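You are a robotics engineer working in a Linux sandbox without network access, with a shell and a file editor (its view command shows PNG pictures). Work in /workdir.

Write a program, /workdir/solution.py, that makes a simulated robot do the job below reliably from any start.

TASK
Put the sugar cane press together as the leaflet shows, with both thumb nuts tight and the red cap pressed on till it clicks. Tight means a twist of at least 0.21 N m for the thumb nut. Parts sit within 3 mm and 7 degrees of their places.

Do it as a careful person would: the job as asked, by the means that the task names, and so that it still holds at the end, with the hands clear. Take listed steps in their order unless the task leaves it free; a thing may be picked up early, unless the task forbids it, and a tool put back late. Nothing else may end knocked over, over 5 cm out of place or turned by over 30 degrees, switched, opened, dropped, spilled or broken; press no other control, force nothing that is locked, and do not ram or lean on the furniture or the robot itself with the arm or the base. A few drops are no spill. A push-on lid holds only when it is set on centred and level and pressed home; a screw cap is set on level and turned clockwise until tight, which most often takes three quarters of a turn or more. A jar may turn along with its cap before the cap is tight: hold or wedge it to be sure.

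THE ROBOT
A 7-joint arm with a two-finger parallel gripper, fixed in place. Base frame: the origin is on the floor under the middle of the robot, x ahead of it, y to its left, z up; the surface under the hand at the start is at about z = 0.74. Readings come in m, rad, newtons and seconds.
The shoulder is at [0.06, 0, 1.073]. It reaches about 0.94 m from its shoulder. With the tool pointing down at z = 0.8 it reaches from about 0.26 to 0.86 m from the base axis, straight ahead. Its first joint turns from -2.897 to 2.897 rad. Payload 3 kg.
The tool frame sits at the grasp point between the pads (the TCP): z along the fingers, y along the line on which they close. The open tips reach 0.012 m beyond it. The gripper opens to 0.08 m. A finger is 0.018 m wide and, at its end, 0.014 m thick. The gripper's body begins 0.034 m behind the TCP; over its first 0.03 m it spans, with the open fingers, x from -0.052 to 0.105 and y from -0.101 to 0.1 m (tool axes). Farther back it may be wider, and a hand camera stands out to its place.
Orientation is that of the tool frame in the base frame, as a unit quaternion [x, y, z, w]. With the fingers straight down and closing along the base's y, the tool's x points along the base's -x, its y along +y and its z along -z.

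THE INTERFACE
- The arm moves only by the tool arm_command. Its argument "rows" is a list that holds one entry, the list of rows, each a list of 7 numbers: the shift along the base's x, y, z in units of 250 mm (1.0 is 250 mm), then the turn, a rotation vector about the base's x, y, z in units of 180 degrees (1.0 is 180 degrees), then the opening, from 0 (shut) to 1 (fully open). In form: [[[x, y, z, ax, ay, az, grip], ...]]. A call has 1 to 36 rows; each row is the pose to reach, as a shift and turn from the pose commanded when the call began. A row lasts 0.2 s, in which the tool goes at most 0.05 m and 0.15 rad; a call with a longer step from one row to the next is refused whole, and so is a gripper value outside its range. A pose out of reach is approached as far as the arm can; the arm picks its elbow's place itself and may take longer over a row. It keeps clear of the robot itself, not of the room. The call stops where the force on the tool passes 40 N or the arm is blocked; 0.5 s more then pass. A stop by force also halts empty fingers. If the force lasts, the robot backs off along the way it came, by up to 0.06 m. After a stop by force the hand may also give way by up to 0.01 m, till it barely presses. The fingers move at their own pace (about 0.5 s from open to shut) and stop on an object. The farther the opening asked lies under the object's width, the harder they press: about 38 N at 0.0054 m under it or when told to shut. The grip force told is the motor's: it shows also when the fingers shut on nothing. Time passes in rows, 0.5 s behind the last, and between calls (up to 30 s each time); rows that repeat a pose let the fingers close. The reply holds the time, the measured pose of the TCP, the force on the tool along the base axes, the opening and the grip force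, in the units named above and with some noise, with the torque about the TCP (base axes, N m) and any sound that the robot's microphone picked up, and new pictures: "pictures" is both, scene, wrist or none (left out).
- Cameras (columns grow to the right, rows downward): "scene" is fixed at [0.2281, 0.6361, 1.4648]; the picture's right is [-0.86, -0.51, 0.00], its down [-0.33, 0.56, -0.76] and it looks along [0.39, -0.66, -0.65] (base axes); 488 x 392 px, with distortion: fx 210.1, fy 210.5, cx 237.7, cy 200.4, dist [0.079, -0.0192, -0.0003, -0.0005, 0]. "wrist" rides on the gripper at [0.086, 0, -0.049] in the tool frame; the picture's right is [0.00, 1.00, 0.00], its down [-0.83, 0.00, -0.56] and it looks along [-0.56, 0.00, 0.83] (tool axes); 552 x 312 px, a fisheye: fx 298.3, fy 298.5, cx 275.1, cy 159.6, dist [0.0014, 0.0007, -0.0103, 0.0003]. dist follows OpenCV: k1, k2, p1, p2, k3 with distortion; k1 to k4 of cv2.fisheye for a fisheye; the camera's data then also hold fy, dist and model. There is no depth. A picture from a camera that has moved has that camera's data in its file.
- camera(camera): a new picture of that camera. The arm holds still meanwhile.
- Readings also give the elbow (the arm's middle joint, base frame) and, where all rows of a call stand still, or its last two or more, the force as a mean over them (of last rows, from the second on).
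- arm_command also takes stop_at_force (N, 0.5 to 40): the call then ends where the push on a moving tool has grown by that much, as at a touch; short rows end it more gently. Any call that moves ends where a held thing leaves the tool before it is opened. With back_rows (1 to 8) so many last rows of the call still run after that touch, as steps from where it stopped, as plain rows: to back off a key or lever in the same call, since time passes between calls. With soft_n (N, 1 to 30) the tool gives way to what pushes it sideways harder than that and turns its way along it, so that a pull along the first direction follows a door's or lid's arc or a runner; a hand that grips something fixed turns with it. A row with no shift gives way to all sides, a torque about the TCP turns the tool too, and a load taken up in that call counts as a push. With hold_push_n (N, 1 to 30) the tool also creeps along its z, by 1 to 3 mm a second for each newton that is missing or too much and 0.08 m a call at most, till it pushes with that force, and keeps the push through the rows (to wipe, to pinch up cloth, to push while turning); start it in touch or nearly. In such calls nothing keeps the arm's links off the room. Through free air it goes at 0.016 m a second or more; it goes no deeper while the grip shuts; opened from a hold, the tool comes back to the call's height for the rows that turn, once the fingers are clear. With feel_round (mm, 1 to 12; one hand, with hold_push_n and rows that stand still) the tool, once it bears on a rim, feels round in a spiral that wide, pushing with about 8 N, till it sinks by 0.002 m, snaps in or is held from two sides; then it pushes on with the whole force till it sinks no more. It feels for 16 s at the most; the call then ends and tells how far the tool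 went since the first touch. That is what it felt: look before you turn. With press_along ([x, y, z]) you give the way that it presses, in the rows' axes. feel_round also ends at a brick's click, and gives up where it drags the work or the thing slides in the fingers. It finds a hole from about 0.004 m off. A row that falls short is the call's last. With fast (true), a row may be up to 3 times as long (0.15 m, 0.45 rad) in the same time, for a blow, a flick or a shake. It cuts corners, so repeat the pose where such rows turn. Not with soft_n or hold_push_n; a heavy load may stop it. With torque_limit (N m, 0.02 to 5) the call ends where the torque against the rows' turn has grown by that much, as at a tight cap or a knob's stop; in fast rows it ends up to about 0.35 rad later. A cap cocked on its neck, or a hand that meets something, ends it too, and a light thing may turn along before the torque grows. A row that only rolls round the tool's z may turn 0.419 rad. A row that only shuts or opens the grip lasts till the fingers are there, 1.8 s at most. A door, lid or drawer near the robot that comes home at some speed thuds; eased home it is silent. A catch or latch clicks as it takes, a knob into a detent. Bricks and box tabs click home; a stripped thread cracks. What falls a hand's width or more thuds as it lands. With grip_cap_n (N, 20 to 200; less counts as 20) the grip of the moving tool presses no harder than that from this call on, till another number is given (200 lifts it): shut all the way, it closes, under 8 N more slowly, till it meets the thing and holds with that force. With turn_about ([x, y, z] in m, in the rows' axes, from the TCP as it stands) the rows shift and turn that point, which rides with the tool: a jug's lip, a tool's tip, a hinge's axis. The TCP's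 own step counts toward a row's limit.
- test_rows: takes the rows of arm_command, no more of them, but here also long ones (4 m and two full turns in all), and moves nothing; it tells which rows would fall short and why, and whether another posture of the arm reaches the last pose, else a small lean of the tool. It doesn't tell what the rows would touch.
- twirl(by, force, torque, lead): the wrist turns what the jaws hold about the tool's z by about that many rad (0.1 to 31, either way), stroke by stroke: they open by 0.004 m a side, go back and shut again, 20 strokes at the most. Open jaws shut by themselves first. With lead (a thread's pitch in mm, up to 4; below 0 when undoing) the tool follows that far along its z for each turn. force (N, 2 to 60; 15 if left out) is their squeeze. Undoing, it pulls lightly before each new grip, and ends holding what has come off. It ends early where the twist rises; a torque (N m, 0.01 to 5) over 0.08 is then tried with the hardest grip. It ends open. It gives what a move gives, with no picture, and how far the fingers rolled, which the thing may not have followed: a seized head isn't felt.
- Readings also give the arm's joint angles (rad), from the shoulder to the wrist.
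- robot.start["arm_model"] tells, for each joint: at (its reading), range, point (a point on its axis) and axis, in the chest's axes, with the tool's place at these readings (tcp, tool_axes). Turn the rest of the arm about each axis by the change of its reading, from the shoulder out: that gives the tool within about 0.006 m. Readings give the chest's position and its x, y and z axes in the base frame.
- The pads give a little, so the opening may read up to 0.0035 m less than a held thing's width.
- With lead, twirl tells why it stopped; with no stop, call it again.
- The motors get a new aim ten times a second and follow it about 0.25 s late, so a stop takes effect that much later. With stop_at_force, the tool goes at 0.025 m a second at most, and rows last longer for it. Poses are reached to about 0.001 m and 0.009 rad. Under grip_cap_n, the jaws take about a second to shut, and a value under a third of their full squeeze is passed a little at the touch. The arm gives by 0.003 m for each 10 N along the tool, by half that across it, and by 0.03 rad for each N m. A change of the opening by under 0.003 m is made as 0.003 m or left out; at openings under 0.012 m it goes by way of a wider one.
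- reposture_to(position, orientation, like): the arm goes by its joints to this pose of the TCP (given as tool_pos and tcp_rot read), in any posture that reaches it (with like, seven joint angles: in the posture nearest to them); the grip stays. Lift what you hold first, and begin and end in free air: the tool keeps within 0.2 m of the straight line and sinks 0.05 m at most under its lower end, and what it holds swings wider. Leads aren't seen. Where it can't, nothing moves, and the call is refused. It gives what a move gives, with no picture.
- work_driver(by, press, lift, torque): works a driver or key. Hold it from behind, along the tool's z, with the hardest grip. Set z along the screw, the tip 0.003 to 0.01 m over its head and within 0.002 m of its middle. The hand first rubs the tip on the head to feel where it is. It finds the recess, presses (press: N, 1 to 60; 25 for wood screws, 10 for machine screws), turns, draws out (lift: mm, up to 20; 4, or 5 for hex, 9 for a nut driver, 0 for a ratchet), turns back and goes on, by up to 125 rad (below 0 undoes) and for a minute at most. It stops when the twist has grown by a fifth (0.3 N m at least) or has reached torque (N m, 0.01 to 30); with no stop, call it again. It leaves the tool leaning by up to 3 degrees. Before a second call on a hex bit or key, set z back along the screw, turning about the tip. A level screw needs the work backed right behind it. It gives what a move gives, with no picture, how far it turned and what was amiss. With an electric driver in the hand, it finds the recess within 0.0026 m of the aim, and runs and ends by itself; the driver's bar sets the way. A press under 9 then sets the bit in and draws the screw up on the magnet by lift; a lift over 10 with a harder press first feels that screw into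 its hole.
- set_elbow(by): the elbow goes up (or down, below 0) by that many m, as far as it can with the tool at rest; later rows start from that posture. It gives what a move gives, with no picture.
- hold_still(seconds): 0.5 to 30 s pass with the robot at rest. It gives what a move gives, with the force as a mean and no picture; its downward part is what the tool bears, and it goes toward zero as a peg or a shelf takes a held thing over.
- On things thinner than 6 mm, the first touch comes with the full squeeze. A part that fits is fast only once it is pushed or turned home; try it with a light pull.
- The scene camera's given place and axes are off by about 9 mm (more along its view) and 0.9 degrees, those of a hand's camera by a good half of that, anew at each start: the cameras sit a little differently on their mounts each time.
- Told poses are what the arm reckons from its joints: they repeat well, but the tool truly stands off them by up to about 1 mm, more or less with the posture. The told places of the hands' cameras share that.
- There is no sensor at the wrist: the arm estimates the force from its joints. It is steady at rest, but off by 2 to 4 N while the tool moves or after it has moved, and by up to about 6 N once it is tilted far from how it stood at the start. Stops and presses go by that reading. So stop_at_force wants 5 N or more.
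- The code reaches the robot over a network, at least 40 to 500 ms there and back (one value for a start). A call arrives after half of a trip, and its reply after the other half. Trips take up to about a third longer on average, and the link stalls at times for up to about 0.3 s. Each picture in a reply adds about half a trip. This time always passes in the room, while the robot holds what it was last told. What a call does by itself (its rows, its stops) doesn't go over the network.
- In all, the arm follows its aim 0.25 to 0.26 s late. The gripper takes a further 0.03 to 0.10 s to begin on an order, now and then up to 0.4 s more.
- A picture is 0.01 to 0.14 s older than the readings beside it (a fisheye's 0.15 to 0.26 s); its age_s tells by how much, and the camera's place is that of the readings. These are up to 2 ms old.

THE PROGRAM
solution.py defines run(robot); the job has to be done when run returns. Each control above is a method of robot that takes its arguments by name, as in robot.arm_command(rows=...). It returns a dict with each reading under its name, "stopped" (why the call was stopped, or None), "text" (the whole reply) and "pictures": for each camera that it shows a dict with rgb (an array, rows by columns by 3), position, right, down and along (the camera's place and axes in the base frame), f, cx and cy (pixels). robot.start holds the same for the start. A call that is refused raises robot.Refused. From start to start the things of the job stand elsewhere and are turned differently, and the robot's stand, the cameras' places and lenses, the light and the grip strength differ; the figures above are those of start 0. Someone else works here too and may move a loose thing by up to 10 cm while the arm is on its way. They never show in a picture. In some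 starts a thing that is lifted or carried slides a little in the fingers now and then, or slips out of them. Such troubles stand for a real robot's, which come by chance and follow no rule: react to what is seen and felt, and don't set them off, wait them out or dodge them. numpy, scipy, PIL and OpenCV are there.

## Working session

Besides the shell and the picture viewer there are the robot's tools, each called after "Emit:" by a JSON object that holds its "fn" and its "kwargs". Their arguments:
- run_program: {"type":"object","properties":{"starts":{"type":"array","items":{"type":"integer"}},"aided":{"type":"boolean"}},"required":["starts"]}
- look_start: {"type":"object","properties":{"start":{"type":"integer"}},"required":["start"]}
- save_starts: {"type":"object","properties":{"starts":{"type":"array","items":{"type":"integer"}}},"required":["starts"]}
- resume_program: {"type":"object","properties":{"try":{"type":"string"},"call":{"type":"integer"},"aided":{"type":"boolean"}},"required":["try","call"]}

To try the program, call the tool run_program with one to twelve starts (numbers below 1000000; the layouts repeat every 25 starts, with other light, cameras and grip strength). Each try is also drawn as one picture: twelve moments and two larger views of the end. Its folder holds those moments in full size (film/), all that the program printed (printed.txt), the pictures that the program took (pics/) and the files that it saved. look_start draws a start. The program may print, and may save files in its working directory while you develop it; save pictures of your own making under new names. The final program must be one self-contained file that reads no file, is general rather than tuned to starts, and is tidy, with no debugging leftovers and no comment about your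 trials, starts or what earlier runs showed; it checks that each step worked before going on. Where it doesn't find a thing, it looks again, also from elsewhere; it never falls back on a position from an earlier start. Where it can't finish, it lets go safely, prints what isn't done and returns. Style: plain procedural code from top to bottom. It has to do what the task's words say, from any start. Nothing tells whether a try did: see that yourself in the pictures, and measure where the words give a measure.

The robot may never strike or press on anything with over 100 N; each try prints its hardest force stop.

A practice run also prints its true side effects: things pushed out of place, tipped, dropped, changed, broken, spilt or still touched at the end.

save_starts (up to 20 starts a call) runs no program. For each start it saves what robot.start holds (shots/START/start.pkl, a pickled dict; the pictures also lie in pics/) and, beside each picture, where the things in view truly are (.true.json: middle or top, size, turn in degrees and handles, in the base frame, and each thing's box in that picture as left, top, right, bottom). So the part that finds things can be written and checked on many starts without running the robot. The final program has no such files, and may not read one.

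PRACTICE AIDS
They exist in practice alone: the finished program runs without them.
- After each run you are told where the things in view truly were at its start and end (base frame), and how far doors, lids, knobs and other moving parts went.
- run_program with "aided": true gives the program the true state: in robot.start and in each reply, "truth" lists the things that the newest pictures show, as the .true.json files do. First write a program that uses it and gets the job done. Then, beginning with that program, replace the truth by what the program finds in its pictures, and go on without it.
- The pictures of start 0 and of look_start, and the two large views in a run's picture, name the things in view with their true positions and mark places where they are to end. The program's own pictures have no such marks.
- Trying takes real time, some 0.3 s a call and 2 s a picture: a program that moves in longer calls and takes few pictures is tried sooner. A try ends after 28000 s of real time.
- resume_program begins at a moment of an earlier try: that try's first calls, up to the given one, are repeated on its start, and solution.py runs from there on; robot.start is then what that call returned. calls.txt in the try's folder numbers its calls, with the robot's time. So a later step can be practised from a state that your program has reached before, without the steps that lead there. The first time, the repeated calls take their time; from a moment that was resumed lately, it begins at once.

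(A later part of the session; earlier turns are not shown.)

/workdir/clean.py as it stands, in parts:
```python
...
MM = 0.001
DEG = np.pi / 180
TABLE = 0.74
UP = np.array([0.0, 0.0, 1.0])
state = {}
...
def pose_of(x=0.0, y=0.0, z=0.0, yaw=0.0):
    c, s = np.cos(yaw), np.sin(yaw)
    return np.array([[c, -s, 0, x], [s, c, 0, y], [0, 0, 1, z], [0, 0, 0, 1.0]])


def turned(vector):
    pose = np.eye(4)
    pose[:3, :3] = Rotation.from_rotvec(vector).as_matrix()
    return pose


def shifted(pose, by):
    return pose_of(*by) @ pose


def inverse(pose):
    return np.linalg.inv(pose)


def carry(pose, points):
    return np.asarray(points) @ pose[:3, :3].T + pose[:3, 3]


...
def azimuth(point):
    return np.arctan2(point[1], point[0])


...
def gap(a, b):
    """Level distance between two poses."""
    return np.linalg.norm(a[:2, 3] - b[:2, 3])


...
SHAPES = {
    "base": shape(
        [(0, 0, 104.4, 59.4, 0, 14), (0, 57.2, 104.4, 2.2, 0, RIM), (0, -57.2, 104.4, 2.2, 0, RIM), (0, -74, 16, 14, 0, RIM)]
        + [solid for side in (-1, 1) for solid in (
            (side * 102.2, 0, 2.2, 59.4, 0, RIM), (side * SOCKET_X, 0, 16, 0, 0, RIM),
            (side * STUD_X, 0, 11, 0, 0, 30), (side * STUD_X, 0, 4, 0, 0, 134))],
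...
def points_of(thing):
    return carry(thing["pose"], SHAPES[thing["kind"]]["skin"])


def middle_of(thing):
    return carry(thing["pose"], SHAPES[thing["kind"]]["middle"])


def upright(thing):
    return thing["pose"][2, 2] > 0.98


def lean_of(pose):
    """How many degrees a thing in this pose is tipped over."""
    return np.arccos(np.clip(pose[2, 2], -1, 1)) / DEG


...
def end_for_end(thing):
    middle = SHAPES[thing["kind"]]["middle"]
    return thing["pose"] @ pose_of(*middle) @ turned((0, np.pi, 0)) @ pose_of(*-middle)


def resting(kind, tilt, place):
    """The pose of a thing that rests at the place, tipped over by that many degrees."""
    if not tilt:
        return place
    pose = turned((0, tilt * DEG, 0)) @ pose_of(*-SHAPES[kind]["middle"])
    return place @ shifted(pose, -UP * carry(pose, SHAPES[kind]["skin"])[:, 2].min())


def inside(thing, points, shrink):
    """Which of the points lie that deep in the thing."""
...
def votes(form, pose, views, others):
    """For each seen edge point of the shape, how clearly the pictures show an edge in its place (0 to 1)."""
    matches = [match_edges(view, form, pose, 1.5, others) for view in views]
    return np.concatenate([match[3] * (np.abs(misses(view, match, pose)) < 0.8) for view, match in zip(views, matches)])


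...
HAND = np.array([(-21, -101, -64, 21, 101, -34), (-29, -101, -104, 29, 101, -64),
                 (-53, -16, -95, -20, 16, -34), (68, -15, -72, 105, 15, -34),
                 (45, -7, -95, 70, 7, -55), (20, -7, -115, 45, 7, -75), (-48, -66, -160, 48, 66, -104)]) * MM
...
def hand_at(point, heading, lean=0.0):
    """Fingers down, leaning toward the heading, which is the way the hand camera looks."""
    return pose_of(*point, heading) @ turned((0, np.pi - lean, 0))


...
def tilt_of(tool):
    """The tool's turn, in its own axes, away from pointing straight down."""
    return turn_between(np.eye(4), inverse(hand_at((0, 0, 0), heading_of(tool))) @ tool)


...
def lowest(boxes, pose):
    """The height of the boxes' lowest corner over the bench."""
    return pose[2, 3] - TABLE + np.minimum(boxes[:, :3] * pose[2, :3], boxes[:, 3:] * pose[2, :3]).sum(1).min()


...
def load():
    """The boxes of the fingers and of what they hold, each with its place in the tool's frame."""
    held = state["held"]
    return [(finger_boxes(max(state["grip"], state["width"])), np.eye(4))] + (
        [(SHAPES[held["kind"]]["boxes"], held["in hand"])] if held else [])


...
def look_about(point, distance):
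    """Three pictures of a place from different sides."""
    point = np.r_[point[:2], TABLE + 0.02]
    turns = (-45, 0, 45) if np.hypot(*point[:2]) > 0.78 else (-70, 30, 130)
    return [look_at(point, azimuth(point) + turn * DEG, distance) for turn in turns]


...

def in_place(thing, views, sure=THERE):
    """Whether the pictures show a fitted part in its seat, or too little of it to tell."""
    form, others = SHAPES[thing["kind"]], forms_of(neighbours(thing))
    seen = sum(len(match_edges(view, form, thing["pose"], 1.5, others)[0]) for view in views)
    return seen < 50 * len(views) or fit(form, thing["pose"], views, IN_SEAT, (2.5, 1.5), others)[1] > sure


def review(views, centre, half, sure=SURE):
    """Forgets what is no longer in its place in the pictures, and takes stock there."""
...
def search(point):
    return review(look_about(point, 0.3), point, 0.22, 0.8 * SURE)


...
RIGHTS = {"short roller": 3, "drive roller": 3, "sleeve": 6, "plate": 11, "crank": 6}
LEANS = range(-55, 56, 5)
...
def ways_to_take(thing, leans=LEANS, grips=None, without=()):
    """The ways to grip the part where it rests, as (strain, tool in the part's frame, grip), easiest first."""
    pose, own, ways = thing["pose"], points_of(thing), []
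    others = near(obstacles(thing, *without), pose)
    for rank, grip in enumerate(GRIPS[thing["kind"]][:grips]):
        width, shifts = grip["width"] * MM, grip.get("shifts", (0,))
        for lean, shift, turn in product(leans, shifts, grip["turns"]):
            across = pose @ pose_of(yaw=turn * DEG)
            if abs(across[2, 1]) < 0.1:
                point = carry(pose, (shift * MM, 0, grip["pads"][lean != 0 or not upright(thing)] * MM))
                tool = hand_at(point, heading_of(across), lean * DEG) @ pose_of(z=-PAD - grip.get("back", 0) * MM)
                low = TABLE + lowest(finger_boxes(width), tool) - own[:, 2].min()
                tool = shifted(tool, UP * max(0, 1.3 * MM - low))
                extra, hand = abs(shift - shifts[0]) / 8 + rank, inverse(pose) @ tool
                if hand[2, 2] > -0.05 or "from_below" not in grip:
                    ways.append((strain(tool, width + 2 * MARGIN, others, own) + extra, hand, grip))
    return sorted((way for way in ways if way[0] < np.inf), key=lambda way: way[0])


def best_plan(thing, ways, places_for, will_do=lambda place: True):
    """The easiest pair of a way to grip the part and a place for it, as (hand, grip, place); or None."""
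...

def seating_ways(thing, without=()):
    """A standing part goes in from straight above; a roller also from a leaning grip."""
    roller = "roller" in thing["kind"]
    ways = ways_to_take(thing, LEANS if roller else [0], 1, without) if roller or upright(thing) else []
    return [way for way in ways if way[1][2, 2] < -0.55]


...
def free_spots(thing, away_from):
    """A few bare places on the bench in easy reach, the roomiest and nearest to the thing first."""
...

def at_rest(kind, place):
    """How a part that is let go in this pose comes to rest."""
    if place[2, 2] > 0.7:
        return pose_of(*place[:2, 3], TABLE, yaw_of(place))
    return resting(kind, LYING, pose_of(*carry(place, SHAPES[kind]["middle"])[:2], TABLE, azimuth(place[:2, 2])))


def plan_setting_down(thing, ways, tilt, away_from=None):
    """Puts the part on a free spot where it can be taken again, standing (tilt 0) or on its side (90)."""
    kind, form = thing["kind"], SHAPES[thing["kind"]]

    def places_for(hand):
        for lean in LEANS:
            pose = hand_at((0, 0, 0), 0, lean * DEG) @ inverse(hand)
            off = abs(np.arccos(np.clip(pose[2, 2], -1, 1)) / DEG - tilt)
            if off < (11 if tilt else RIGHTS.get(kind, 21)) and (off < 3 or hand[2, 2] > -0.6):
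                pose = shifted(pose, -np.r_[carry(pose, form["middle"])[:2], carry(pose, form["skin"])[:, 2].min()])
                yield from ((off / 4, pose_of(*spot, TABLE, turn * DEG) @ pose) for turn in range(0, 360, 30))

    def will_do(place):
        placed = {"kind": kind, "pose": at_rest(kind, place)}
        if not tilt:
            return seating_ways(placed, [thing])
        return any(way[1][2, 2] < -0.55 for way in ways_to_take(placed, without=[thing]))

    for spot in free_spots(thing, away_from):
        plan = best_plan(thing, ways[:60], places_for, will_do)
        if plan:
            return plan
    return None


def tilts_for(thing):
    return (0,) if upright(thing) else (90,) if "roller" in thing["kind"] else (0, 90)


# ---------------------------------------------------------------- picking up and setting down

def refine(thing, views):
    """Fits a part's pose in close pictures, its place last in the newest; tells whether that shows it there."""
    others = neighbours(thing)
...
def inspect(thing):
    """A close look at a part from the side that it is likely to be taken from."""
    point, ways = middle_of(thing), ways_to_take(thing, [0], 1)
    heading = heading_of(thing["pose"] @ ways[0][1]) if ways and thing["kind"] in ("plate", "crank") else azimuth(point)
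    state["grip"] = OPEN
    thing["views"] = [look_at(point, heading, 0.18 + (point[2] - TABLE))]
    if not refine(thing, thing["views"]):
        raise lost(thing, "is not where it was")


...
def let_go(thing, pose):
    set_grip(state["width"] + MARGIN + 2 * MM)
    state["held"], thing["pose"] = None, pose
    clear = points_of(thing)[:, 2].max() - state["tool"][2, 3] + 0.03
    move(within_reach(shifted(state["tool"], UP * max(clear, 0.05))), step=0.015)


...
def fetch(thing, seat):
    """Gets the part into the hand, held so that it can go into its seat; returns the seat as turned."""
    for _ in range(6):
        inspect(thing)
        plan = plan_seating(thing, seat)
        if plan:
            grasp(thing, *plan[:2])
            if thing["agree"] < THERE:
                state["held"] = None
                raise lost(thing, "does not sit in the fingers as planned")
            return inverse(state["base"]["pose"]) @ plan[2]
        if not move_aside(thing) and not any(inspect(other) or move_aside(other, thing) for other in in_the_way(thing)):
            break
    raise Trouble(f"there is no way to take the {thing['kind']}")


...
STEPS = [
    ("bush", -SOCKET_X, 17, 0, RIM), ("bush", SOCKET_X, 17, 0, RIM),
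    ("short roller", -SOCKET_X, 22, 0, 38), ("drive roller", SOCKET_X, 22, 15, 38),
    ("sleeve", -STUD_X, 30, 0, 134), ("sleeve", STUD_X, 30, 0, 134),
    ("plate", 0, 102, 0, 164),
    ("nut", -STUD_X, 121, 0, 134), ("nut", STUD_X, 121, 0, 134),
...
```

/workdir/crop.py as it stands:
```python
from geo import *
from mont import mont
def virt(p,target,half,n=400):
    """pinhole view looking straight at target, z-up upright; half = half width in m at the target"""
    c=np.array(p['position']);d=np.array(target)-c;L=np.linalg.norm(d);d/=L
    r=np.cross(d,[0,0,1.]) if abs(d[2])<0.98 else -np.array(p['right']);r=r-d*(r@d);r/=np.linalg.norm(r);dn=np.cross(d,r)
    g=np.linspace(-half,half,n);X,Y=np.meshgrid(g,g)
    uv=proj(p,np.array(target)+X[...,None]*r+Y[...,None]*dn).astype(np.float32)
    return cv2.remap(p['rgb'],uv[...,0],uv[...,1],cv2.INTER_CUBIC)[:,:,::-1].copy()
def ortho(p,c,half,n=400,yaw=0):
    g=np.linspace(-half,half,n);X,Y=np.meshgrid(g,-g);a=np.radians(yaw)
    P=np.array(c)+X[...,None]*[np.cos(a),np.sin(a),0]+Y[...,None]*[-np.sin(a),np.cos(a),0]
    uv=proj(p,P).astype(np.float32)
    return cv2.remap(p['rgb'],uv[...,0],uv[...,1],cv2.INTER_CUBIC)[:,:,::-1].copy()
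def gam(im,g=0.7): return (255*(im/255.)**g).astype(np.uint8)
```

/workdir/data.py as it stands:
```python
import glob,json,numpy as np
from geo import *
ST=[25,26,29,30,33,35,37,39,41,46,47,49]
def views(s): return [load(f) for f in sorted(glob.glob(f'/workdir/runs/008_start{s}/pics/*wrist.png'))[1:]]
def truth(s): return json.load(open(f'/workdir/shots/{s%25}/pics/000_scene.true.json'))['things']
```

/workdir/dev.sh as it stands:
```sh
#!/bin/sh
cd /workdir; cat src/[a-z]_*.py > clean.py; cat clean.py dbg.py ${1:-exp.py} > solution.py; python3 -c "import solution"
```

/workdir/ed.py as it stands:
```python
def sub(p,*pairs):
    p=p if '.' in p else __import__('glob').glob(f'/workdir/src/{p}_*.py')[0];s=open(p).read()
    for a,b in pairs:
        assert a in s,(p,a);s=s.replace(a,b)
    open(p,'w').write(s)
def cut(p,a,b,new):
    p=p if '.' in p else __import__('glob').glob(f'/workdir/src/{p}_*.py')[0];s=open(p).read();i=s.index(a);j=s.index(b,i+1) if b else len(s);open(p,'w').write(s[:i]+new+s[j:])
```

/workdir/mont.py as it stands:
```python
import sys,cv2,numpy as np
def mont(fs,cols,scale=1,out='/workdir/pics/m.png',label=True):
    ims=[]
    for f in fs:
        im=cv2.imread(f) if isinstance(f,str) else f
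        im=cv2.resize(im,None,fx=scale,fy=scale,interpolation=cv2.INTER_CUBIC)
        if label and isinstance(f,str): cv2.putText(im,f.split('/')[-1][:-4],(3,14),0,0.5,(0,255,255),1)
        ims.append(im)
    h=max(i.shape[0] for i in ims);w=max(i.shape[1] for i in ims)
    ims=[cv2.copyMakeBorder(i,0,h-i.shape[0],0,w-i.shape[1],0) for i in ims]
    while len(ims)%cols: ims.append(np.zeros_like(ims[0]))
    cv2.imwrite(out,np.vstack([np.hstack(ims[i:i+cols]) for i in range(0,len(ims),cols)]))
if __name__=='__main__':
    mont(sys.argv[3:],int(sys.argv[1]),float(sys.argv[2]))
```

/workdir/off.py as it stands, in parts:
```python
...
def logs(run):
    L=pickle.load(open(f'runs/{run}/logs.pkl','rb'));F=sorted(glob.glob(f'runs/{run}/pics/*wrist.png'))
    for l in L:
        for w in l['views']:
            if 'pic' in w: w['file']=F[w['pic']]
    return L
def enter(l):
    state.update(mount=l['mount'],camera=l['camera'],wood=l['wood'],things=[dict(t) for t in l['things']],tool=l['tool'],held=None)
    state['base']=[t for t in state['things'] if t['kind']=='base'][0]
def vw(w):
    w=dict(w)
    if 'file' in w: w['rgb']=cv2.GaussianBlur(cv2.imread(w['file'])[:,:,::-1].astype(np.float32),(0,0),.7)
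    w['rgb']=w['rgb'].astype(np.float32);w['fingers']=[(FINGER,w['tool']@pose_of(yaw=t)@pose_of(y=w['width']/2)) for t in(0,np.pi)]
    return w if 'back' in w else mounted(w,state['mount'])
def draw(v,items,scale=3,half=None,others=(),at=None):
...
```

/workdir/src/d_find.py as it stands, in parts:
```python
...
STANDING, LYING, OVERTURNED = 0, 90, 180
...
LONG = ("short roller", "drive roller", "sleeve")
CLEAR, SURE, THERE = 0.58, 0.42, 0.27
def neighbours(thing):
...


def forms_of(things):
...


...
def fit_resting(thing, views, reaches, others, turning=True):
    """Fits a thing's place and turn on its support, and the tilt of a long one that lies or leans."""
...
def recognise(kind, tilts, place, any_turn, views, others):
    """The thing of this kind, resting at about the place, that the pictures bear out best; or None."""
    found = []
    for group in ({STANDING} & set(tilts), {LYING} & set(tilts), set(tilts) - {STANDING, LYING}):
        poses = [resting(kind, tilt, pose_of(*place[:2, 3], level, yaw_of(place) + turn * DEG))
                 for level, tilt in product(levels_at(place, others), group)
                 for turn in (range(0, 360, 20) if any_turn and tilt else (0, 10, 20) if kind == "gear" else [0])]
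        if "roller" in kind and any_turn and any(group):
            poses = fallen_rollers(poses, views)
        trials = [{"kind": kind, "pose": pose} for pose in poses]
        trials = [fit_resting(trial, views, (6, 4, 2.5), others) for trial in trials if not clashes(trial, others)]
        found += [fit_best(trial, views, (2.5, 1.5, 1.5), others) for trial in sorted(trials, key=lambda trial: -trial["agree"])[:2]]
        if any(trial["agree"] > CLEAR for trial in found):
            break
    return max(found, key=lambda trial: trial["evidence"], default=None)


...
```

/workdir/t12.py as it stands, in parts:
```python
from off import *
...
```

View /workdir/pics/m.png

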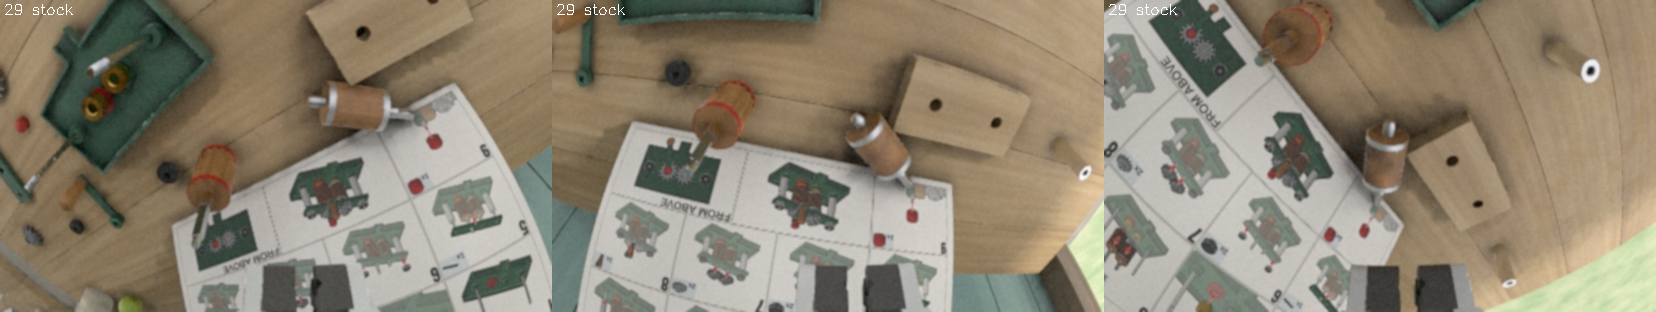

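```bash
cd /workdir; cat > t14.py <<'E'
from t12 import *
L=logs('026_start62');l=[x for x in L if x['n']==29][0];enter(l);V=[vw(w) for w in l['views']]
for x in L:
    if 28<=x['n']<=34: print(x['n'],x['tag'],x['txt'][:200])
state['things']=[t for t in state['things'] if t['kind']!='short roller']
R=[]
for tilt in (70,80,90,100):
  for yaw in (40,50,60,220,230,240):
    for dx,dy in ((0,0),(.006,.006),(-.006,-.006),(.005,-.005),(-.005,.005)):
      t=dict(kind='short roller',pose=resting('short roller',tilt,pose_of(.812+dx,.216+dy,TABLE,yaw*DEG)))
      o=neighbours(t);fit_resting(t,V,(6,4,2.5,1.5,1.5),o);R.append((t['agree'],tilt,yaw,dx,dy,t))
R.sort(key=lambda r:-r[0])
for r in R[:12]: print(r[:5],middle_of(r[5])*1000,round(lean_of(r[5]['pose'])),round(azimuth(r[5]['pose'][:2,2])/DEG))
mont([draw(v,[(SHAPES['short roller'],R[0][5]['pose'])],4,200,at=middle_of(R[0][5])) for v in V],3,1)
E
python3 t14.py
```

```text
28 gripped w 8.1 lean -0 0.57 F 26 at [  0.5  -0.5 109.2]
29 stock cpu 5 missing [] short roller 0.58 [810.2 212.7  22.2] up 0.00 yaw 51
30 located 0.53/0.53 d [ 0.3 -0.6] -0
31 located 0.54/0.56 d [0.  0.1] -0
32 stock cpu 3 missing [] short roller 0.75 [811.6 213.7  22.2] up 0.00 yaw 50
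33 located 0.65/0.65 d [-0.1 -0.2] 0
34 stock cpu 0 missing [] 
(np.float32(0.6955309), 80, 50, 0, 0) [811.21 214.11 762.74] 89 51
(np.float32(0.68279743), 90, 50, 0.005, -0.005) [811.41 214.01 762.2 ] 90 50
(np.float32(0.6827257), 90, 50, 0, 0) [811.41 214.05 762.2 ] 90 50
(np.float32(0.63339204), 80, 230, -0.006, -0.006) [809.7  212.5  762.49] 91 -129
(np.float32(0.61435586), 100, 230, 0, 0) [810.33 213.14 763.07] 92 -130
(np.float32(0.5827222), 90, 230, -0.006, -0.006) [810.17 212.71 762.2 ] 90 -129
(np.float32(0.5752659), 90, 230, 0, 0) [810.2  212.74 762.2 ] 90 -130
(np.float32(0.5693882), 90, 230, 0.005, -0.005) [810.26 212.71 762.2 ] 90 -129
(np.float32(0.5566288), 90, 50, 0.006, 0.006) [815.41 218.91 762.2 ] 90 50
(np.float32(0.5338268), 100, 50, 0, 0) [813.27 215.89 765.06] 96 49
(np.float32(0.5220151), 90, 50, -0.006, -0.006) [807.09 208.85 762.2 ] 90 50
(np.float32(0.50143266), 100, 50, -0.006, -0.006) [809.39 211.19 765.05] 96 49
```

View /workdir/pics/m.png

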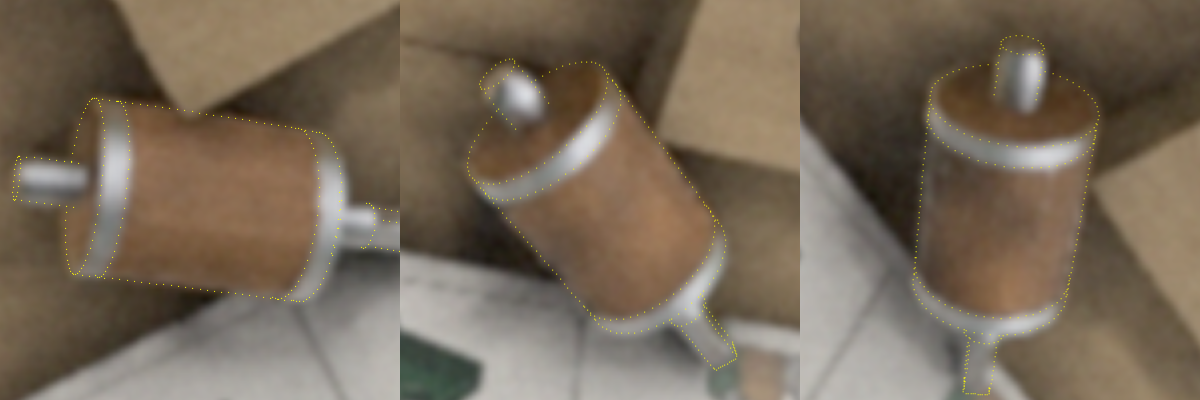

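```bash
cd /workdir; python3 - <<'E'
from ed import *
sub('d',('for turn in (range(0, 360, 20) if any_turn and tilt else (0, 10, 20) if kind == "gear" else [0])]',
 'for turn in (range(0, 360, 12 if "roller" in kind else 20) if any_turn and tilt\n                              else (-9, 0, 9) if tilt or kind == "gear" else [0])]'))
E
./dev.sh; time python3 t12.py
```

```text
027_start13 41 6.9 [(np.float32(0.64), np.float32(0.62), 349, 57, array([809., 202.,  36.])), (np.float32(0.23), np.float32(0.21), -84, 0, array([797., 201.,  49.]))]
027_start13 54 6.1 [(np.float32(0.25), np.float32(0.15), -26, 90, array([610., -61.,  22.])), (np.float32(0.17), np.float32(0.14), -112, 0, array([684.,  11.,  49.]))]
027_start8 16 3.4 [(np.float32(0.54), np.float32(0.51), 110, 61, array([786., 279.,  14.]))]
027_start8 21 3.4 [(np.float32(0.56), np.float32(0.53), 119, 61, array([786., 278.,  14.]))]
027_start1 25 0.2 [(np.float32(0.81), np.float32(0.65), 237, 180, array([555., 556.,   8.]))]
027_start5 18 0.1 [(np.float32(0.8), np.float32(0.63), 243, 180, array([881., -24.,   8.]))]
027_start11 13 1.5 [(np.float32(0.73), np.float32(0.67), 194, 90, array([595., 464.,  14.]))]
027_start15 13 1.9 [(np.float32(0.71), np.float32(0.67), 185, 90, array([545., 265.,  14.]))]
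027_start11 60 1.5 [(np.float32(0.78), np.float32(0.76), 236, 90, array([702., 194.,  11.])), (np.float32(0.33), np.float32(0.27), 16, 0, array([844.,  46.,  36.]))]
026_start62 29 5.2 [(np.float32(0.68), np.float32(0.64), 366, 90, array([811., 214.,  22.])), (np.float32(0.33), np.float32(0.27), 13, 0, array([652.,  25.,  62.]))]
026_start74 113 0.8 [(np.float32(0.78), np.float32(0.78), 340, 0, array([ 741., -236.,   22.]))]
027_start7 26 0.5 [(np.float32(0.7), np.float32(0.66), 479, 0, array([782., 303.,  48.]))]
real	0m32.767s
user	0m32.745s
sys	0m0.180s
```

View /workdir/pics/m.png

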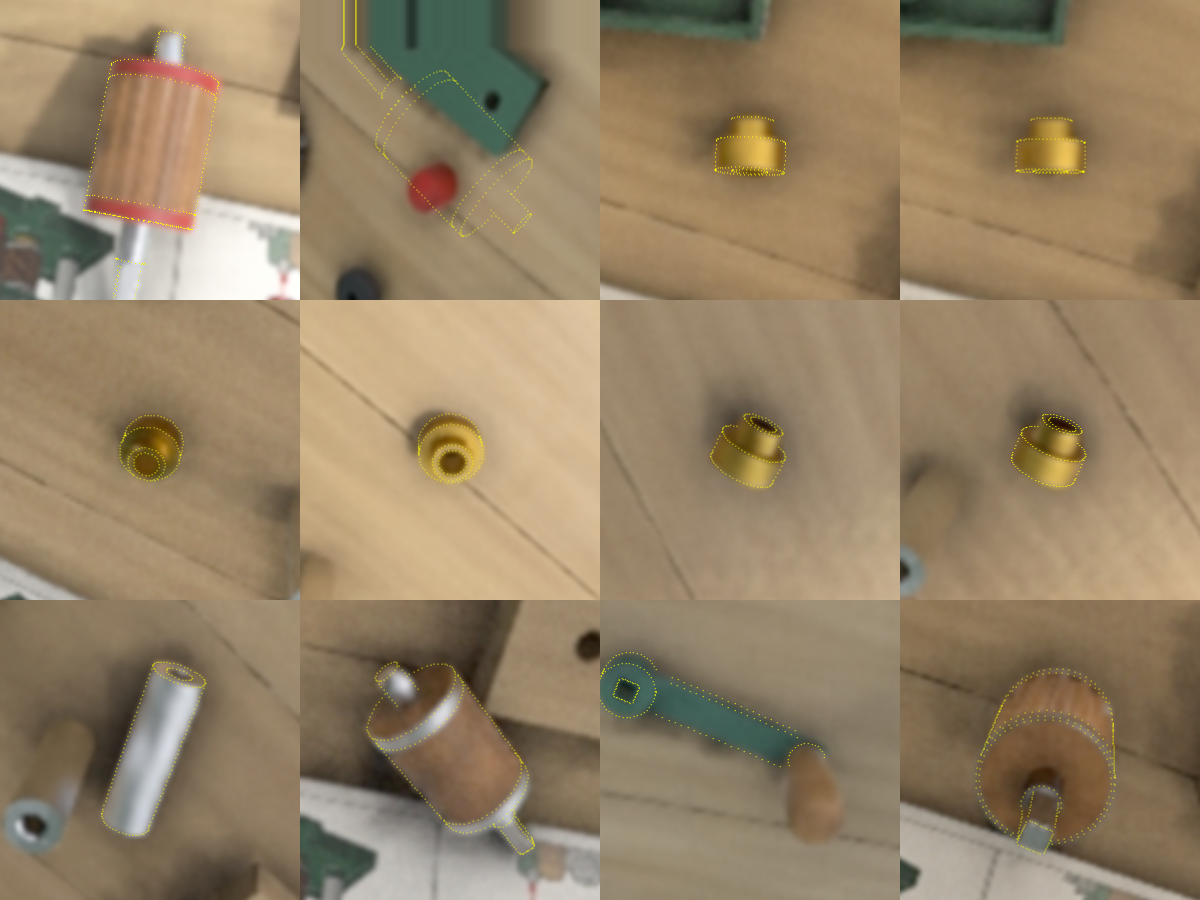

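```bash
cd /workdir; ls runs | tr '\n' ' '; cat > t15.py <<'E'
from off import *
def one(run):
    out=[]
    try: L=logs(run)
    except Exception as e: return out
    for l in L:
        if l['tag']=='located' and l['kind'] in('bush','nut','cap','gear') and l['pose'][2,2]>.9 and float(l['txt'].split()[0].split('/')[-1])>.3:
            enter(l);V=[vw(w) for w in l['views']]
            t=min((t for t in state['things'] if t['kind']==l['kind']),key=lambda t:gap(t['pose'],l['pose']));t['pose']=l['pose'];o=neighbours(t)
            ev=[]
            for P in (t['pose'],end_for_end(t)):
                q={**t,'pose':P};q['pose']=shifted(P,UP*(points_of(t)[:,2].min()-points_of(q)[:,2].min()));fit_resting(q,V,(6,4,2.5,1.5),o)
                ev.append((round(float((votes(SHAPES[t['kind']],q['pose'],V,forms_of(o))-.3).sum())),round(float(q['agree']),2)))
            out.append((l['kind'],run,l['n'],len(V),ev))
    return out
if __name__=='__main__':
    from multiprocessing import Pool
    cv2.setNumThreads(1)
    R=sum(Pool(2).map(one,sys.argv[1:]),[])
    for k in('bush','nut','cap','gear'):
        X=sorted([r for r in R if r[0]==k],key=lambda r:r[4][0][0]*1.15/max(r[4][1][0],1))
        print(k,len(X));[print('  ',r[1:]) for r in X[:6]]
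E
time python3 t15.py $(ls runs | grep -E '^02[4567]_')
```

```text
002_start1 004_start0 005_start0 006_start10 006_start3 007_start3 008_start25 008_start26 008_start29 008_start30 008_start33 008_start35 008_start37 008_start39 008_start41 008_start46 008_start47 008_start49 009_start3 010_start3 011_start3 012_start3 013_start3 014_start3 015_start3 016_start3 017_start3 018_start3 019_start1 019_start2 019_start6 020_start6 021_start6 022_start4 023_start4 024_start24 024_start6 025_start24 025_start3 026_start50 026_start53 026_start54 026_start62 026_start64 026_start74 027_start1 027_start11 027_start13 027_start15 027_start5 027_start7 027_start8 027_start9 bush 105
   ('026_start62', 14, 2, [(24, 0.38), (19, 0.35)])
   ('027_start9', 2, 1, [(70, 0.79), (42, 0.54)])
   ('027_start8', 2, 1, [(61, 0.73), (35, 0.5)])
   ('024_start6', 12, 1, [(62, 0.74), (32, 0.48)])
   ('026_start53', 2, 1, [(68, 0.78), (35, 0.5)])
   ('024_start24', 18, 1, [(63, 0.74), (32, 0.48)])
nut 30
   ('026_start64', 81, 1, [(39, 0.59), (31, 0.48)])
   ('024_start6', 58, 1, [(33, 0.54), (24, 0.43)])
   ('026_start50', 81, 1, [(35, 0.56), (23, 0.43)])
   ('026_start53', 68, 1, [(46, 0.65), (27, 0.45)])
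   ('024_start6', 56, 1, [(29, 0.51), (17, 0.39)])
   ('026_start50', 89, 1, [(23, 0.46), (13, 0.36)])
cap 8
   ('025_start24', 104, 1, [(32, 0.62), (23, 0.49)])
   ('025_start24', 105, 2, [(54, 0.6), (30, 0.44)])
   ('026_start64', 126, 2, [(68, 0.68), (31, 0.45)])
   ('026_start53', 102, 1, [(40, 0.71), (16, 0.43)])
   ('026_start64', 125, 1, [(36, 0.67), (14, 0.42)])
   ('025_start24', 109, 1, [(29, 0.59), (11, 0.38)])
gear 21
   ('026_start50', 111, 1, [(144, 0.82), (41, 0.48)])
   ('026_start64', 95, 1, [(136, 0.8), (38, 0.47)])
   ('026_start50', 102, 1, [(142, 0.82), (38, 0.47)])
   ('026_start74', 84, 1, [(120, 0.73), (31, 0.43)])
   ('026_start53', 86, 1, [(132, 0.78), (34, 0.45)])
   ('026_start64', 104, 1, [(129, 0.77), (33, 0.44)])
real	0m8.799s
user	0m16.521s
sys	0m0.257s
```

```bash
cd /workdir; time python3 t3.py 25 26 29 30 33 35 37 39 41 46 47 49 026_start50 026_start53 026_start54 026_start62 026_start64 026_start74 027_start1 027_start11 027_start13 027_start15 027_start5 027_start7 027_start8 027_start9 2>&1 | cut -c1-260
```

```text
[21, 17, 17, 17, 37, 37, 88, 20, 52, 54, 18, 26, 23, 19, 94, 104, 20, 46, 18, 44, 51, 21, 21, 20, 53, 21]
leaflet missed [] notup [] 
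  T 0.55/0.58:start62 0.57/0.60:37 0.62/0.66:26 0.65/0.67:start7  F 0.53/0.55:26[0.75 0.68] 0.49/0.51:26[0.77 0.66] 0.48/0.53:37[0.96 0.17]
holder missed [] notup [] 
  T 0.51/0.53:46 0.62/0.69:29 0.73/0.73:41 0.77/0.78:33  F 0.40/0.46:46[ 0.96 -0.31] 0.14/0.16:46[0.69 0.58] 0.13/0.14:29[0.73 0.02]
drive roller missed [] notup [49, 'start74'] [np.float64(0.09), np.float64(0.19), np.float64(0.1), np.float64(0.08), np.float64(0.14), np.float64(0.14), np.float64(0.2), np.float64(0.08), np.float64(0.11), np.float64(0.09), np.float64(0.12), np.float64(0.21), 
  T 0.51/0.60:46 0.53/0.57:start11 0.54/0.59:35 0.55/0.60:37  F 0.19/0.28:49[0.46 0.22] 0.18/0.26:start62[0.75 0.14] 0.16/0.23:37[0.79 0.17]
short roller missed [] notup [25, 'start50'] [np.float64(-0.08), np.float64(-0.05), np.float64(-0.07), np.float64(-0.08), np.float64(-0.05), np.float64(-0.06), np.float64(-0.07), np.float64(-0.08), np.float64(-0.07), np.float64(-0.07), np.float64(-0.05), np.fl
  T 0.48/0.54:46 0.50/0.53:start74 0.52/0.58:start13 0.52/0.68:41  F 0.22/0.33:37L[0.81 0.2 ] 0.18/0.27:41L[0.97 0.36] 0.16/0.19:start54[ 0.72 -0.24]
plate missed [] notup [] 
  T 0.66/0.67:start62 0.70/0.71:46 0.71/0.72:35 0.72/0.73:33  F 
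crank missed [] notup [] 
  T 0.46/0.47:35 0.63/0.65:37 0.65/0.66:33 0.65/0.65:start62  F 0.28/0.39:35[ 0.45 -0.82] 0.16/0.22:35[ 0.58 -0.42] 0.09/0.13:35[ 0.58 -0.43]
gear missed [] notup [] 
  T 0.54/0.55:35 0.56/0.57:35 0.58/0.59:37 0.65/0.66:46  F 0.20/0.25:35[ 0.35 -0.93] 0.19/0.24:35L[-0.03 -0.92] 0.07/0.09:35L[ 0.07 -0.85]
sleeve missed [33] notup [] 
  T 0.50/0.61:41 0.50/0.50:start62 0.58/0.58:start62 0.59/0.59:35  F 0.39/0.53:41L[ 1.05 -0.38] 0.36/0.46:33L[ 1.04 -0.34] 0.33/0.45:41L[1.06 0.49]
bush missed [] notup [] 
  T 0.58/0.65:start62 0.59/0.71:26 0.61/0.67:35 0.62/0.66:start7  F 
nut missed [] notup [] 
  T 0.55/0.56:start62 0.56/0.59:start62 0.63/0.64:35 0.63/0.72:29  F 0.29/0.44:start62L[0.77 0.22] 0.28/0.42:start62L[0.75 0.22] 0.26/0.38:start62L[ 0.97 -0.43]
cap missed [] notup [] 
  T 0.54/0.56:35 0.61/0.64:start62 0.67/0.68:29 0.71/0.72:start11  F 
real	8m18.339s
user	15m48.296s
sys	0m10.646s
```

```bash
cd /workdir; cat > st.py <<'E'
import sys,re,glob,collections
C=collections.defaultdict(list);Lc=collections.defaultdict(list);G=collections.defaultdict(list)
for d in sys.argv[1:]:
    for ln in open(f'runs/{d}/printed.txt'):
        m=re.match(r'(\d+) \d+ check (.*)',ln)
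        if m:
            for k,v in re.findall(r'([a-z]{3,4}) (\d\.\d\d)',ln): C[k].append((float(v),d[4:],m[1]))
        m=re.match(r'(\d+) \d+ located ([a-z ]+) \d\.\d\d/(\d\.\d\d)',ln)
        if m: Lc[m[2]].append((float(m[3]),d[4:],m[1]))
        m=re.match(r'(\d+) \d+ gripped ([a-z ]+) w .* (\d\.\d\d) F',ln)
        if m: G[m[2]].append((float(m[3]),d[4:],m[1]))
for n,T in (('check',C),('located',Lc),('gripped',G)):
    print(n)
    for k,v in T.items(): v.sort();print('  ',k,len(v),'med',v[len(v)//2][0],' '.join(f'{a}:{b[5:]}#{c}' for a,b,c in v[:7]))
E
python3 st.py $(ls runs | grep -E '^02[567]_')
```

```text
check
   bush 42 med 0.8 0.36:8#33 0.74:54#34 0.75:15#36 0.75:53#17 0.75:8#33 0.76:15#48 0.77:74#9
   shor 42 med 0.7 0.46:50#46 0.57:74#56 0.58:50#96 0.59:74#66 0.61:74#40 0.62:53#67 0.62:54#58
   driv 42 med 0.63 0.41:74#66 0.49:74#40 0.51:74#56 0.52:50#118 0.52:53#59 0.52:64#72 0.53:64#111
   slee 18 med 0.76 0.64:74#56 0.68:11#95 0.7:11#78 0.71:53#41 0.73:15#118 0.75:50#54 0.75:54#58
   plat 24 med 0.69 0.58:53#84 0.6:50#109 0.6:50#118 0.6:64#111 0.61:53#75 0.61:74#91 0.63:53#59
   nut 28 med 0.6 0.45:53#93 0.46:53#75 0.48:53#101 0.49:74#74 0.5:50#118 0.52:74#82 0.54:64#111
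   gear 21 med 0.79 0.58:53#101 0.63:64#124 0.67:74#109 0.68:74#126 0.71:53#110 0.74:64#111 0.75:53#93
   cran 5 med 0.5 0.26:74#126 0.47:64#124 0.5:53#101 0.56:53#110 0.72:64#133
   cap 2 med 0.8 0.76:53#110 0.8:64#133
located
   bush 124 med 0.8 0.0:13#11 0.02:54#3 0.03:8#11 0.05:3#9 0.06:64#3 0.17:15#20 0.2:8#20
   short roller 45 med 0.64 0.5:50#24 0.53:62#30 0.54:24#14 0.55:74#18 0.56:62#31 0.58:15#41 0.59:15#37
   drive roller 53 med 0.64 0.36:24#25 0.38:24#31 0.43:74#94 0.43:8#51 0.48:24#21 0.48:8#55 0.51:24#30
   sleeve 59 med 0.74 0.0:15#68 0.07:15#95 0.08:15#82 0.1:15#162 0.11:15#129 0.13:15#123 0.24:15#74
   plate 28 med 0.78 0.03:50#56 0.6:24#57 0.69:54#60 0.69:54#82 0.71:24#67 0.71:54#71 0.71:74#57
   nut 22 med 0.61 0.47:50#89 0.51:24#74 0.51:64#86 0.55:24#80 0.56:24#75 0.56:74#75 0.57:50#81
   gear 22 med 0.73 0.02:74#98 0.64:24#93 0.67:24#87 0.7:24#86 0.7:50#103 0.71:64#96 0.71:74#103
   crank 24 med 0.61 0.28:74#115 0.37:74#114 0.49:64#113 0.55:50#120 0.55:50#136 0.57:50#132 0.57:50#135
   cap 8 med 0.63 0.5:24#105 0.55:24#110 0.58:24#109 0.61:53#103 0.63:64#126 0.64:24#104 0.67:64#125
gripped
   bush 45 med 0.83 0.3:8#24 0.46:15#16 0.52:62#15 0.57:11#16 0.58:3#14 0.6:8#15 0.68:54#8
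   short roller 20 med 0.74 0.12:50#100 0.57:50#20 0.57:62#28 0.59:50#25 0.68:11#29 0.68:13#27 0.69:11#34
   drive roller 27 med 0.7 0.17:74#95 0.41:24#32 0.49:8#52 0.58:11#46 0.59:8#57 0.61:24#27 0.61:74#33
   sleeve 26 med 0.7 0.39:11#81 0.49:11#90 0.51:11#63 0.56:7#67 0.58:74#51 0.63:11#73 0.63:24#46
   plate 13 med 0.68 0.49:24#58 0.55:54#116 0.56:54#94 0.62:54#72 0.65:54#105 0.67:54#61 0.68:54#83
   nut 11 med 0.72 0.58:24#76 0.66:74#69 0.67:24#82 0.68:50#83 0.69:53#62 0.72:53#70 0.72:64#88
   gear 10 med 0.7 0.64:64#106 0.67:24#94 0.69:74#104 0.69:74#86 0.7:24#88 0.7:50#113 0.72:53#88
   crank 6 med 0.66 0.19:74#116 0.54:64#114 0.58:64#119 0.66:53#96 0.69:24#100 0.77:74#112
   cap 4 med 0.63 0.57:24#111 0.61:53#104 0.63:24#106 0.66:64#127
```

```bash
cd /workdir; python3 - <<'E'
from ed import *
cut('g','def at_rest(','# ---------------------------------------------------------------- picking up','''def at_rest(kind, place):
    """How a part that is let go in this pose comes to rest: it tips over its lowest point."""
    points, lean = carry(place, SHAPES[kind]["skin"]), lean_of(place)
    foot, axis = points[points[:, 2].argmin()], pose_of(yaw=azimuth(place[:2, 2]))[:3, 1]
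    return pose_of(*foot) @ turned(axis * (90 * round(lean / 90) - lean) * DEG) @ pose_of(*-foot) @ place


def plan_setting_down(thing, ways, tilt, away_from=None):
    """Puts the part on a free spot, tipped by that many degrees, where it can be taken on from."""
    kind, form = thing["kind"], SHAPES[thing["kind"]]
    slack = 3 if upright(thing) else 11 if tilt and kind in LONG else RIGHTS.get(kind, 21)

    def places_for(hand):
        for lean in LEANS:
            pose = hand_at((0, 0, 0), 0, lean * DEG) @ inverse(hand)
            off = abs(lean_of(pose) - tilt)
            if off < slack:
                pose = shifted(pose, -np.r_[carry(pose, form["middle"])[:2], carry(pose, form["skin"])[:, 2].min()])
                yield from ((off / 4, pose_of(*spot, TABLE, turn * DEG) @ pose) for turn in range(0, 360, 30))

    def will_do(place):
        placed = {"kind": kind, "pose": at_rest(kind, place)}
        if not tilt:
            return seating_ways(placed, [thing])
        return any(slant_of(way[1]) < tilt - (33 if kind in LONG else 47) for way in ways_to_take(placed, without=[thing]))

    for spot in free_spots(thing, away_from):
        plan = best_plan(thing, ways[:60], places_for, will_do)
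        if plan:
            return plan
    return None


def tilts_for(thing):
    """The tilts that a part may be set down at, the most useful first."""
    if upright(thing):
        return [STANDING]
    if "roller" in thing["kind"]:
        return [LYING, STANDING]
    return [LYING, OVERTURNED] if lean_of(thing["pose"]) > 135 else [STANDING, LYING]


''')
sub('g',('''def seating_ways(''','''def slant_of(hand):
    """How many degrees the hand is off coming straight onto the part's top."""
    return 180 - lean_of(hand)


def seating_ways('''),
('if way[1][2, 2] < -0.55]','if slant_of(way[1]) < 57]'),
('if hand[2, 2] > -0.05 or "from_below" not in grip:','if slant_of(hand) > 87 or "from_below" not in grip:'),
('''    if not refine(thing, thing["views"]):
        raise lost''','''    if not refine(thing, thing["views"]) or thing["agree"] < (THERE if thing.get("sought") else 0.45):
        raise lost'''),
('''            if thing["agree"] < THERE:
                state''','''            if thing["agree"] < 0.9 * SURE:
                state'''),
('state["held"], thing["pose"] = None, pose\n','state["held"], thing["pose"], thing["sought"] = None, pose, False\n'),
)
sub('f',('''    return review(look_about(point, 0.3), point, 0.22, 0.8 * SURE)
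''','''    doubts = review(look_about(point, 0.3), point, 0.22, 0.8 * SURE)
    for thing in neighbours({"pose": pose_of(*point[:2])}):
        thing["sought"] = True
    return doubts
'''),
('''def in_place(thing, views, sure=THERE):''','''def in_place(thing, views, sure=THERE):'''),
('''    return seen < 50 * len(views) or''','''    sure = max(sure, 0.5 * (thing["kind"] == "bush"))
    return seen < 50 * len(views) or'''))
E
./dev.sh; cat > t16.py <<'E'
# planner check for fallen parts in true scenes
from off import *
S=pickle.load(open('scenes.pkl','rb'))
def one(a):
    st,num,tilt,seed=a
    T=[dict(t) for t in S[st][:-1]];state.update(things=T,base=T[0],bench=S[st][-1]);b=T[0]['pose'];out=[];t0=time.time();rng=np.random.default_rng(seed)
    ln=lambda P:round(tilt_of(P)[1]/DEG)
    for n,(kind,x,z,turn,entry) in enumerate(STEPS):
        thing=min([t for t in T if t['kind']==kind and 'seat' not in t],key=lambda t:np.hypot(*t['pose'][:2,3]));seat=pose_of(x*MM,0,z*MM,turn*DEG)
        if n==num: break
        if kind=='nut': seat[2,3]=.114
        thing['seat']=seat;thing['pose']=b@seat
    c=middle_of(thing)[:2]
    for _ in range(100):
        thing['pose']=resting(kind,tilt,pose_of(*(c+rng.normal(0,.035,2)),TABLE,rng.uniform(0,6.28)))
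        if not any(inside(o,points_of(thing),-1*MM).any() or inside(thing,points_of(o),-1*MM).any() for o in T if o is not thing): break
    r=np.hypot(*thing['pose'][:2,3])
    def g(o,hand,grip): o['_h']=hand;o['_l']=ln(o['pose']@hand);o['_w']=grip['width']
    def sd(o,place): o['pose']=at_rest(o['kind'],place);out.append(f"{'' if o is thing else '['+o['kind']+']'}w{o['_w']} {o['_l']}>{ln(place@o['_h'])} {lean_of(place):.0f}")
    s.grasp=g;s.set_down=sd;s.inspect=lambda t:None;thing['agree']=1
    try: fetch(thing,seat);res='ok'
    except Trouble as e: res=f'FAIL at {np.round(middle_of(thing)[:2],3)} ways {len(ways_to_take(thing))}'
    return f"L{st%25} {kind} {tilt} s{seed} r{r:.2f} {time.time()-t0:.0f}s {res}: "+"; ".join(out)
if __name__=='__main__':
    from multiprocessing import Pool
    cv2.setNumThreads(1)
    cases=eval(sys.argv[1]);K=list(S)
    A=[(K[(i*7+j*3)%len(K)],n,t,i*100+j) for j,(n,t) in enumerate(cases) for i in range(int(sys.argv[2]))]
    for r in Pool(2).imap(one,A): print(r,flush=True)
E
time python3 t16.py '[(0,180),(1,90),(0,61),(7,180),(8,90),(7,43),(12,180),(12,90)]' 4
```

```text
L0 bush 180 s0 r0.59 9s ok: w28 -25>45 110; w28 -20>50 20
L14 bush 180 s100 r0.75 335s FAIL at [0.61 0.43] ways 730: [drive roller]w8 0>0 0
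L4 bush 180 s200 r0.73 8s ok: w28 -25>45 110; w28 -20>50 20
L21 bush 180 s300 r0.67 459s FAIL at [0.57 0.34] ways 537: 
L5 bush 90 s1 r0.84 6s ok: w28 0>0 90; w28 50>-30 10
L22 bush 90 s101 r0.64 34s ok: [short roller]w8 0>0 0; w28 0>0 90; w28 45>-30 15
L10 bush 90 s201 r0.85 19s ok: w28 -5>0 85; w28 45>-30 15
L0 bush 90 s301 r0.61 8s ok: [sleeve]w22 0>0 0; w28 -25>50 15
L12 bush 61 s2 r0.52 9s ok: w28 30>0 91; w28 -20>50 20
L1 bush 61 s102 r0.86 1s ok: w28 -15>45 1
L16 bush 61 s202 r0.71 5s ok: w28 -15>45 1
L5 bush 61 s302 r0.54 3s ok: w28 45>15 91; w28 -20>50 20
Still running in the background as job /tmp/bash_jobs.1000/75f373097110 (pid 6550).
```

```bash
cd /workdir; cat /tmp/bash_jobs.1000/75f373097110/stdout; cat /tmp/bash_jobs.1000/75f373097110/rc 2>/dev/null; ps aux | grep t16 | head -4
```

```text
L0 bush 180 s0 r0.59 9s ok: w28 -25>45 110; w28 -20>50 20
L14 bush 180 s100 r0.75 335s FAIL at [0.61 0.43] ways 730: [drive roller]w8 0>0 0
L4 bush 180 s200 r0.73 8s ok: w28 -25>45 110; w28 -20>50 20
L21 bush 180 s300 r0.67 459s FAIL at [0.57 0.34] ways 537: 
L5 bush 90 s1 r0.84 6s ok: w28 0>0 90; w28 50>-30 10
L22 bush 90 s101 r0.64 34s ok: [short roller]w8 0>0 0; w28 0>0 90; w28 45>-30 15
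L10 bush 90 s201 r0.85 19s ok: w28 -5>0 85; w28 45>-30 15
L0 bush 90 s301 r0.61 8s ok: [sleeve]w22 0>0 0; w28 -25>50 15
L12 bush 61 s2 r0.52 9s ok: w28 30>0 91; w28 -20>50 20
L1 bush 61 s102 r0.86 1s ok: w28 -15>45 1
L16 bush 61 s202 r0.71 5s ok: w28 -15>45 1
L5 bush 61 s302 r0.54 3s ok: w28 45>15 91; w28 -20>50 20
L21 nut 180 s3 r0.63 420s FAIL at [ 0.61 -0.15] ways 519: 
agent     6587  0.0  0.0   4320  2652 ?        S    17:36   0:00 grep t16
```

```bash
cd /workdir; kill -- -$(cat /tmp/bash_jobs.1000/75f373097110/pid); python3 - <<'E'
from ed import *
cut('g','def plan_setting_down(','def tilts_for(','''def postures(kind, hand, tilt):
    """The poses in which a part, held so, touches the bench at about that tilt, each with the degrees it is off."""
    form, found = SHAPES[kind], []
    slack = 3 if slant_of(hand) < 30 and not tilt else 11 if tilt and kind in LONG else RIGHTS.get(kind, 21)
    for lean in LEANS:
        pose = hand_at((0, 0, 0), 0, lean * DEG) @ inverse(hand)
        if abs(lean_of(pose) - tilt) < slack:
            pose = shifted(pose, UP * TABLE - np.r_[carry(pose, form["middle"])[:2], carry(pose, form["skin"])[:, 2].min()])
            if lowest(HAND, pose @ hand) > 2 * MM:
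                found.append((abs(lean_of(pose) - tilt), pose))
    return sorted(found, key=lambda posture: posture[0])[:3]


def plan_setting_down(thing, ways, tilt, away_from=None):
    """Puts the part on a free spot, tipped by that many degrees, where it can be taken on from."""
    kind = thing["kind"]
    ways = list(islice((way for way in ways if postures(kind, way[1], tilt)), 60))

    def places_for(hand):
        return [(off / 4, pose_of(*spot, 0, turn * DEG) @ pose)
                for off, pose in postures(kind, hand, tilt) for turn in range(0, 360, 30)]

    def will_do(place):
        placed = {"kind": kind, "pose": at_rest(kind, place)}
        if not tilt or "roller" in kind:
            return seating_ways(placed, [thing])
        return any(postures(kind, way[1], tilt - 90) for way in ways_to_take(placed, (-25, -20, 35, 45, 50), 1, [thing]))

    for spot in free_spots(thing, away_from) if ways else []:
        plan = best_plan(thing, ways, places_for, will_do)
        if plan:
            return plan
    return None


''')
E
./dev.sh; time timeout 550 python3 t16.py '[(0,180),(1,90),(0,61),(7,180),(8,90),(7,43),(12,180),(12,90)]' 4
```

```text
L0 bush 180 s0 r0.59 114s FAIL at [0.5  0.31] ways 385: [sleeve]w22 0>0 0
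L14 bush 180 s100 r0.75 71s FAIL at [0.61 0.43] ways 730: [drive roller]w8 0>0 0
L4 bush 180 s200 r0.73 179s FAIL at [0.73 0.05] ways 375: [bush]w28 0>0 0
L21 bush 180 s300 r0.67 68s FAIL at [0.57 0.34] ways 537: 
L5 bush 90 s1 r0.84 11s FAIL at [0.84 0.01] ways 16: 
L22 bush 90 s101 r0.64 38s FAIL at [0.61 0.2 ] ways 38: [short roller]w8 0>0 0
L10 bush 90 s201 r0.85 7s FAIL at [ 0.7  -0.47] ways 2: 
L0 bush 90 s301 r0.61 9s ok: [sleeve]w22 0>0 0; w28 -25>50 15
L12 bush 61 s2 r0.52 22s ok: [sleeve]w22 0>0 0; w28 -25>35 1
L1 bush 61 s102 r0.86 1s ok: w28 -15>45 1
L16 bush 61 s202 r0.71 3s ok: w28 -15>45 1
L5 bush 61 s302 r0.54 15s ok: [drive roller]w8 0>0 0; w28 -20>40 1
L21 nut 180 s3 r0.63 83s FAIL at [ 0.61 -0.15] ways 519: 
L8 nut 180 s103 r0.73 146s FAIL at [ 0.72 -0.06] ways 1021: [gear]w24 0>0 0
L24 nut 180 s203 r0.82 36s FAIL at [ 0.67 -0.47] ways 687: 
L12 nut 180 s303 r0.74 91s FAIL at [ 0.74 -0.03] ways 37: 
L0 nut 90 s4 r0.62 1s ok: w30 45>-25 20
L14 nut 90 s104 r0.76 10s FAIL at [ 0.76 -0.06] ways 6: 
L4 nut 90 s204 r0.97 0s FAIL at [ 0.94 -0.21] ways 0: 
L21 nut 90 s304 r0.78 33s FAIL at [ 0.77 -0.08] ways 32: [crank]w21 0>0 0
L5 nut 43 s5 r0.49 4s ok: w30 0>40 3
L22 nut 43 s105 r0.82 3s ok: w30 0>40 3
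L10 nut 43 s205 r0.70 2s ok: w30 -25>15 3
L0 nut 43 s305 r0.56 5s ok: w30 0>40 3
L12 cap 180 s6 r0.59 75s FAIL at [ 0.57 -0.13] ways 267: 
L1 cap 180 s106 r0.85 45s FAIL at [0.8 0.3] ways 409: 
real	9m10.011s
user	0m0.799s
sys	0m0.087s
```

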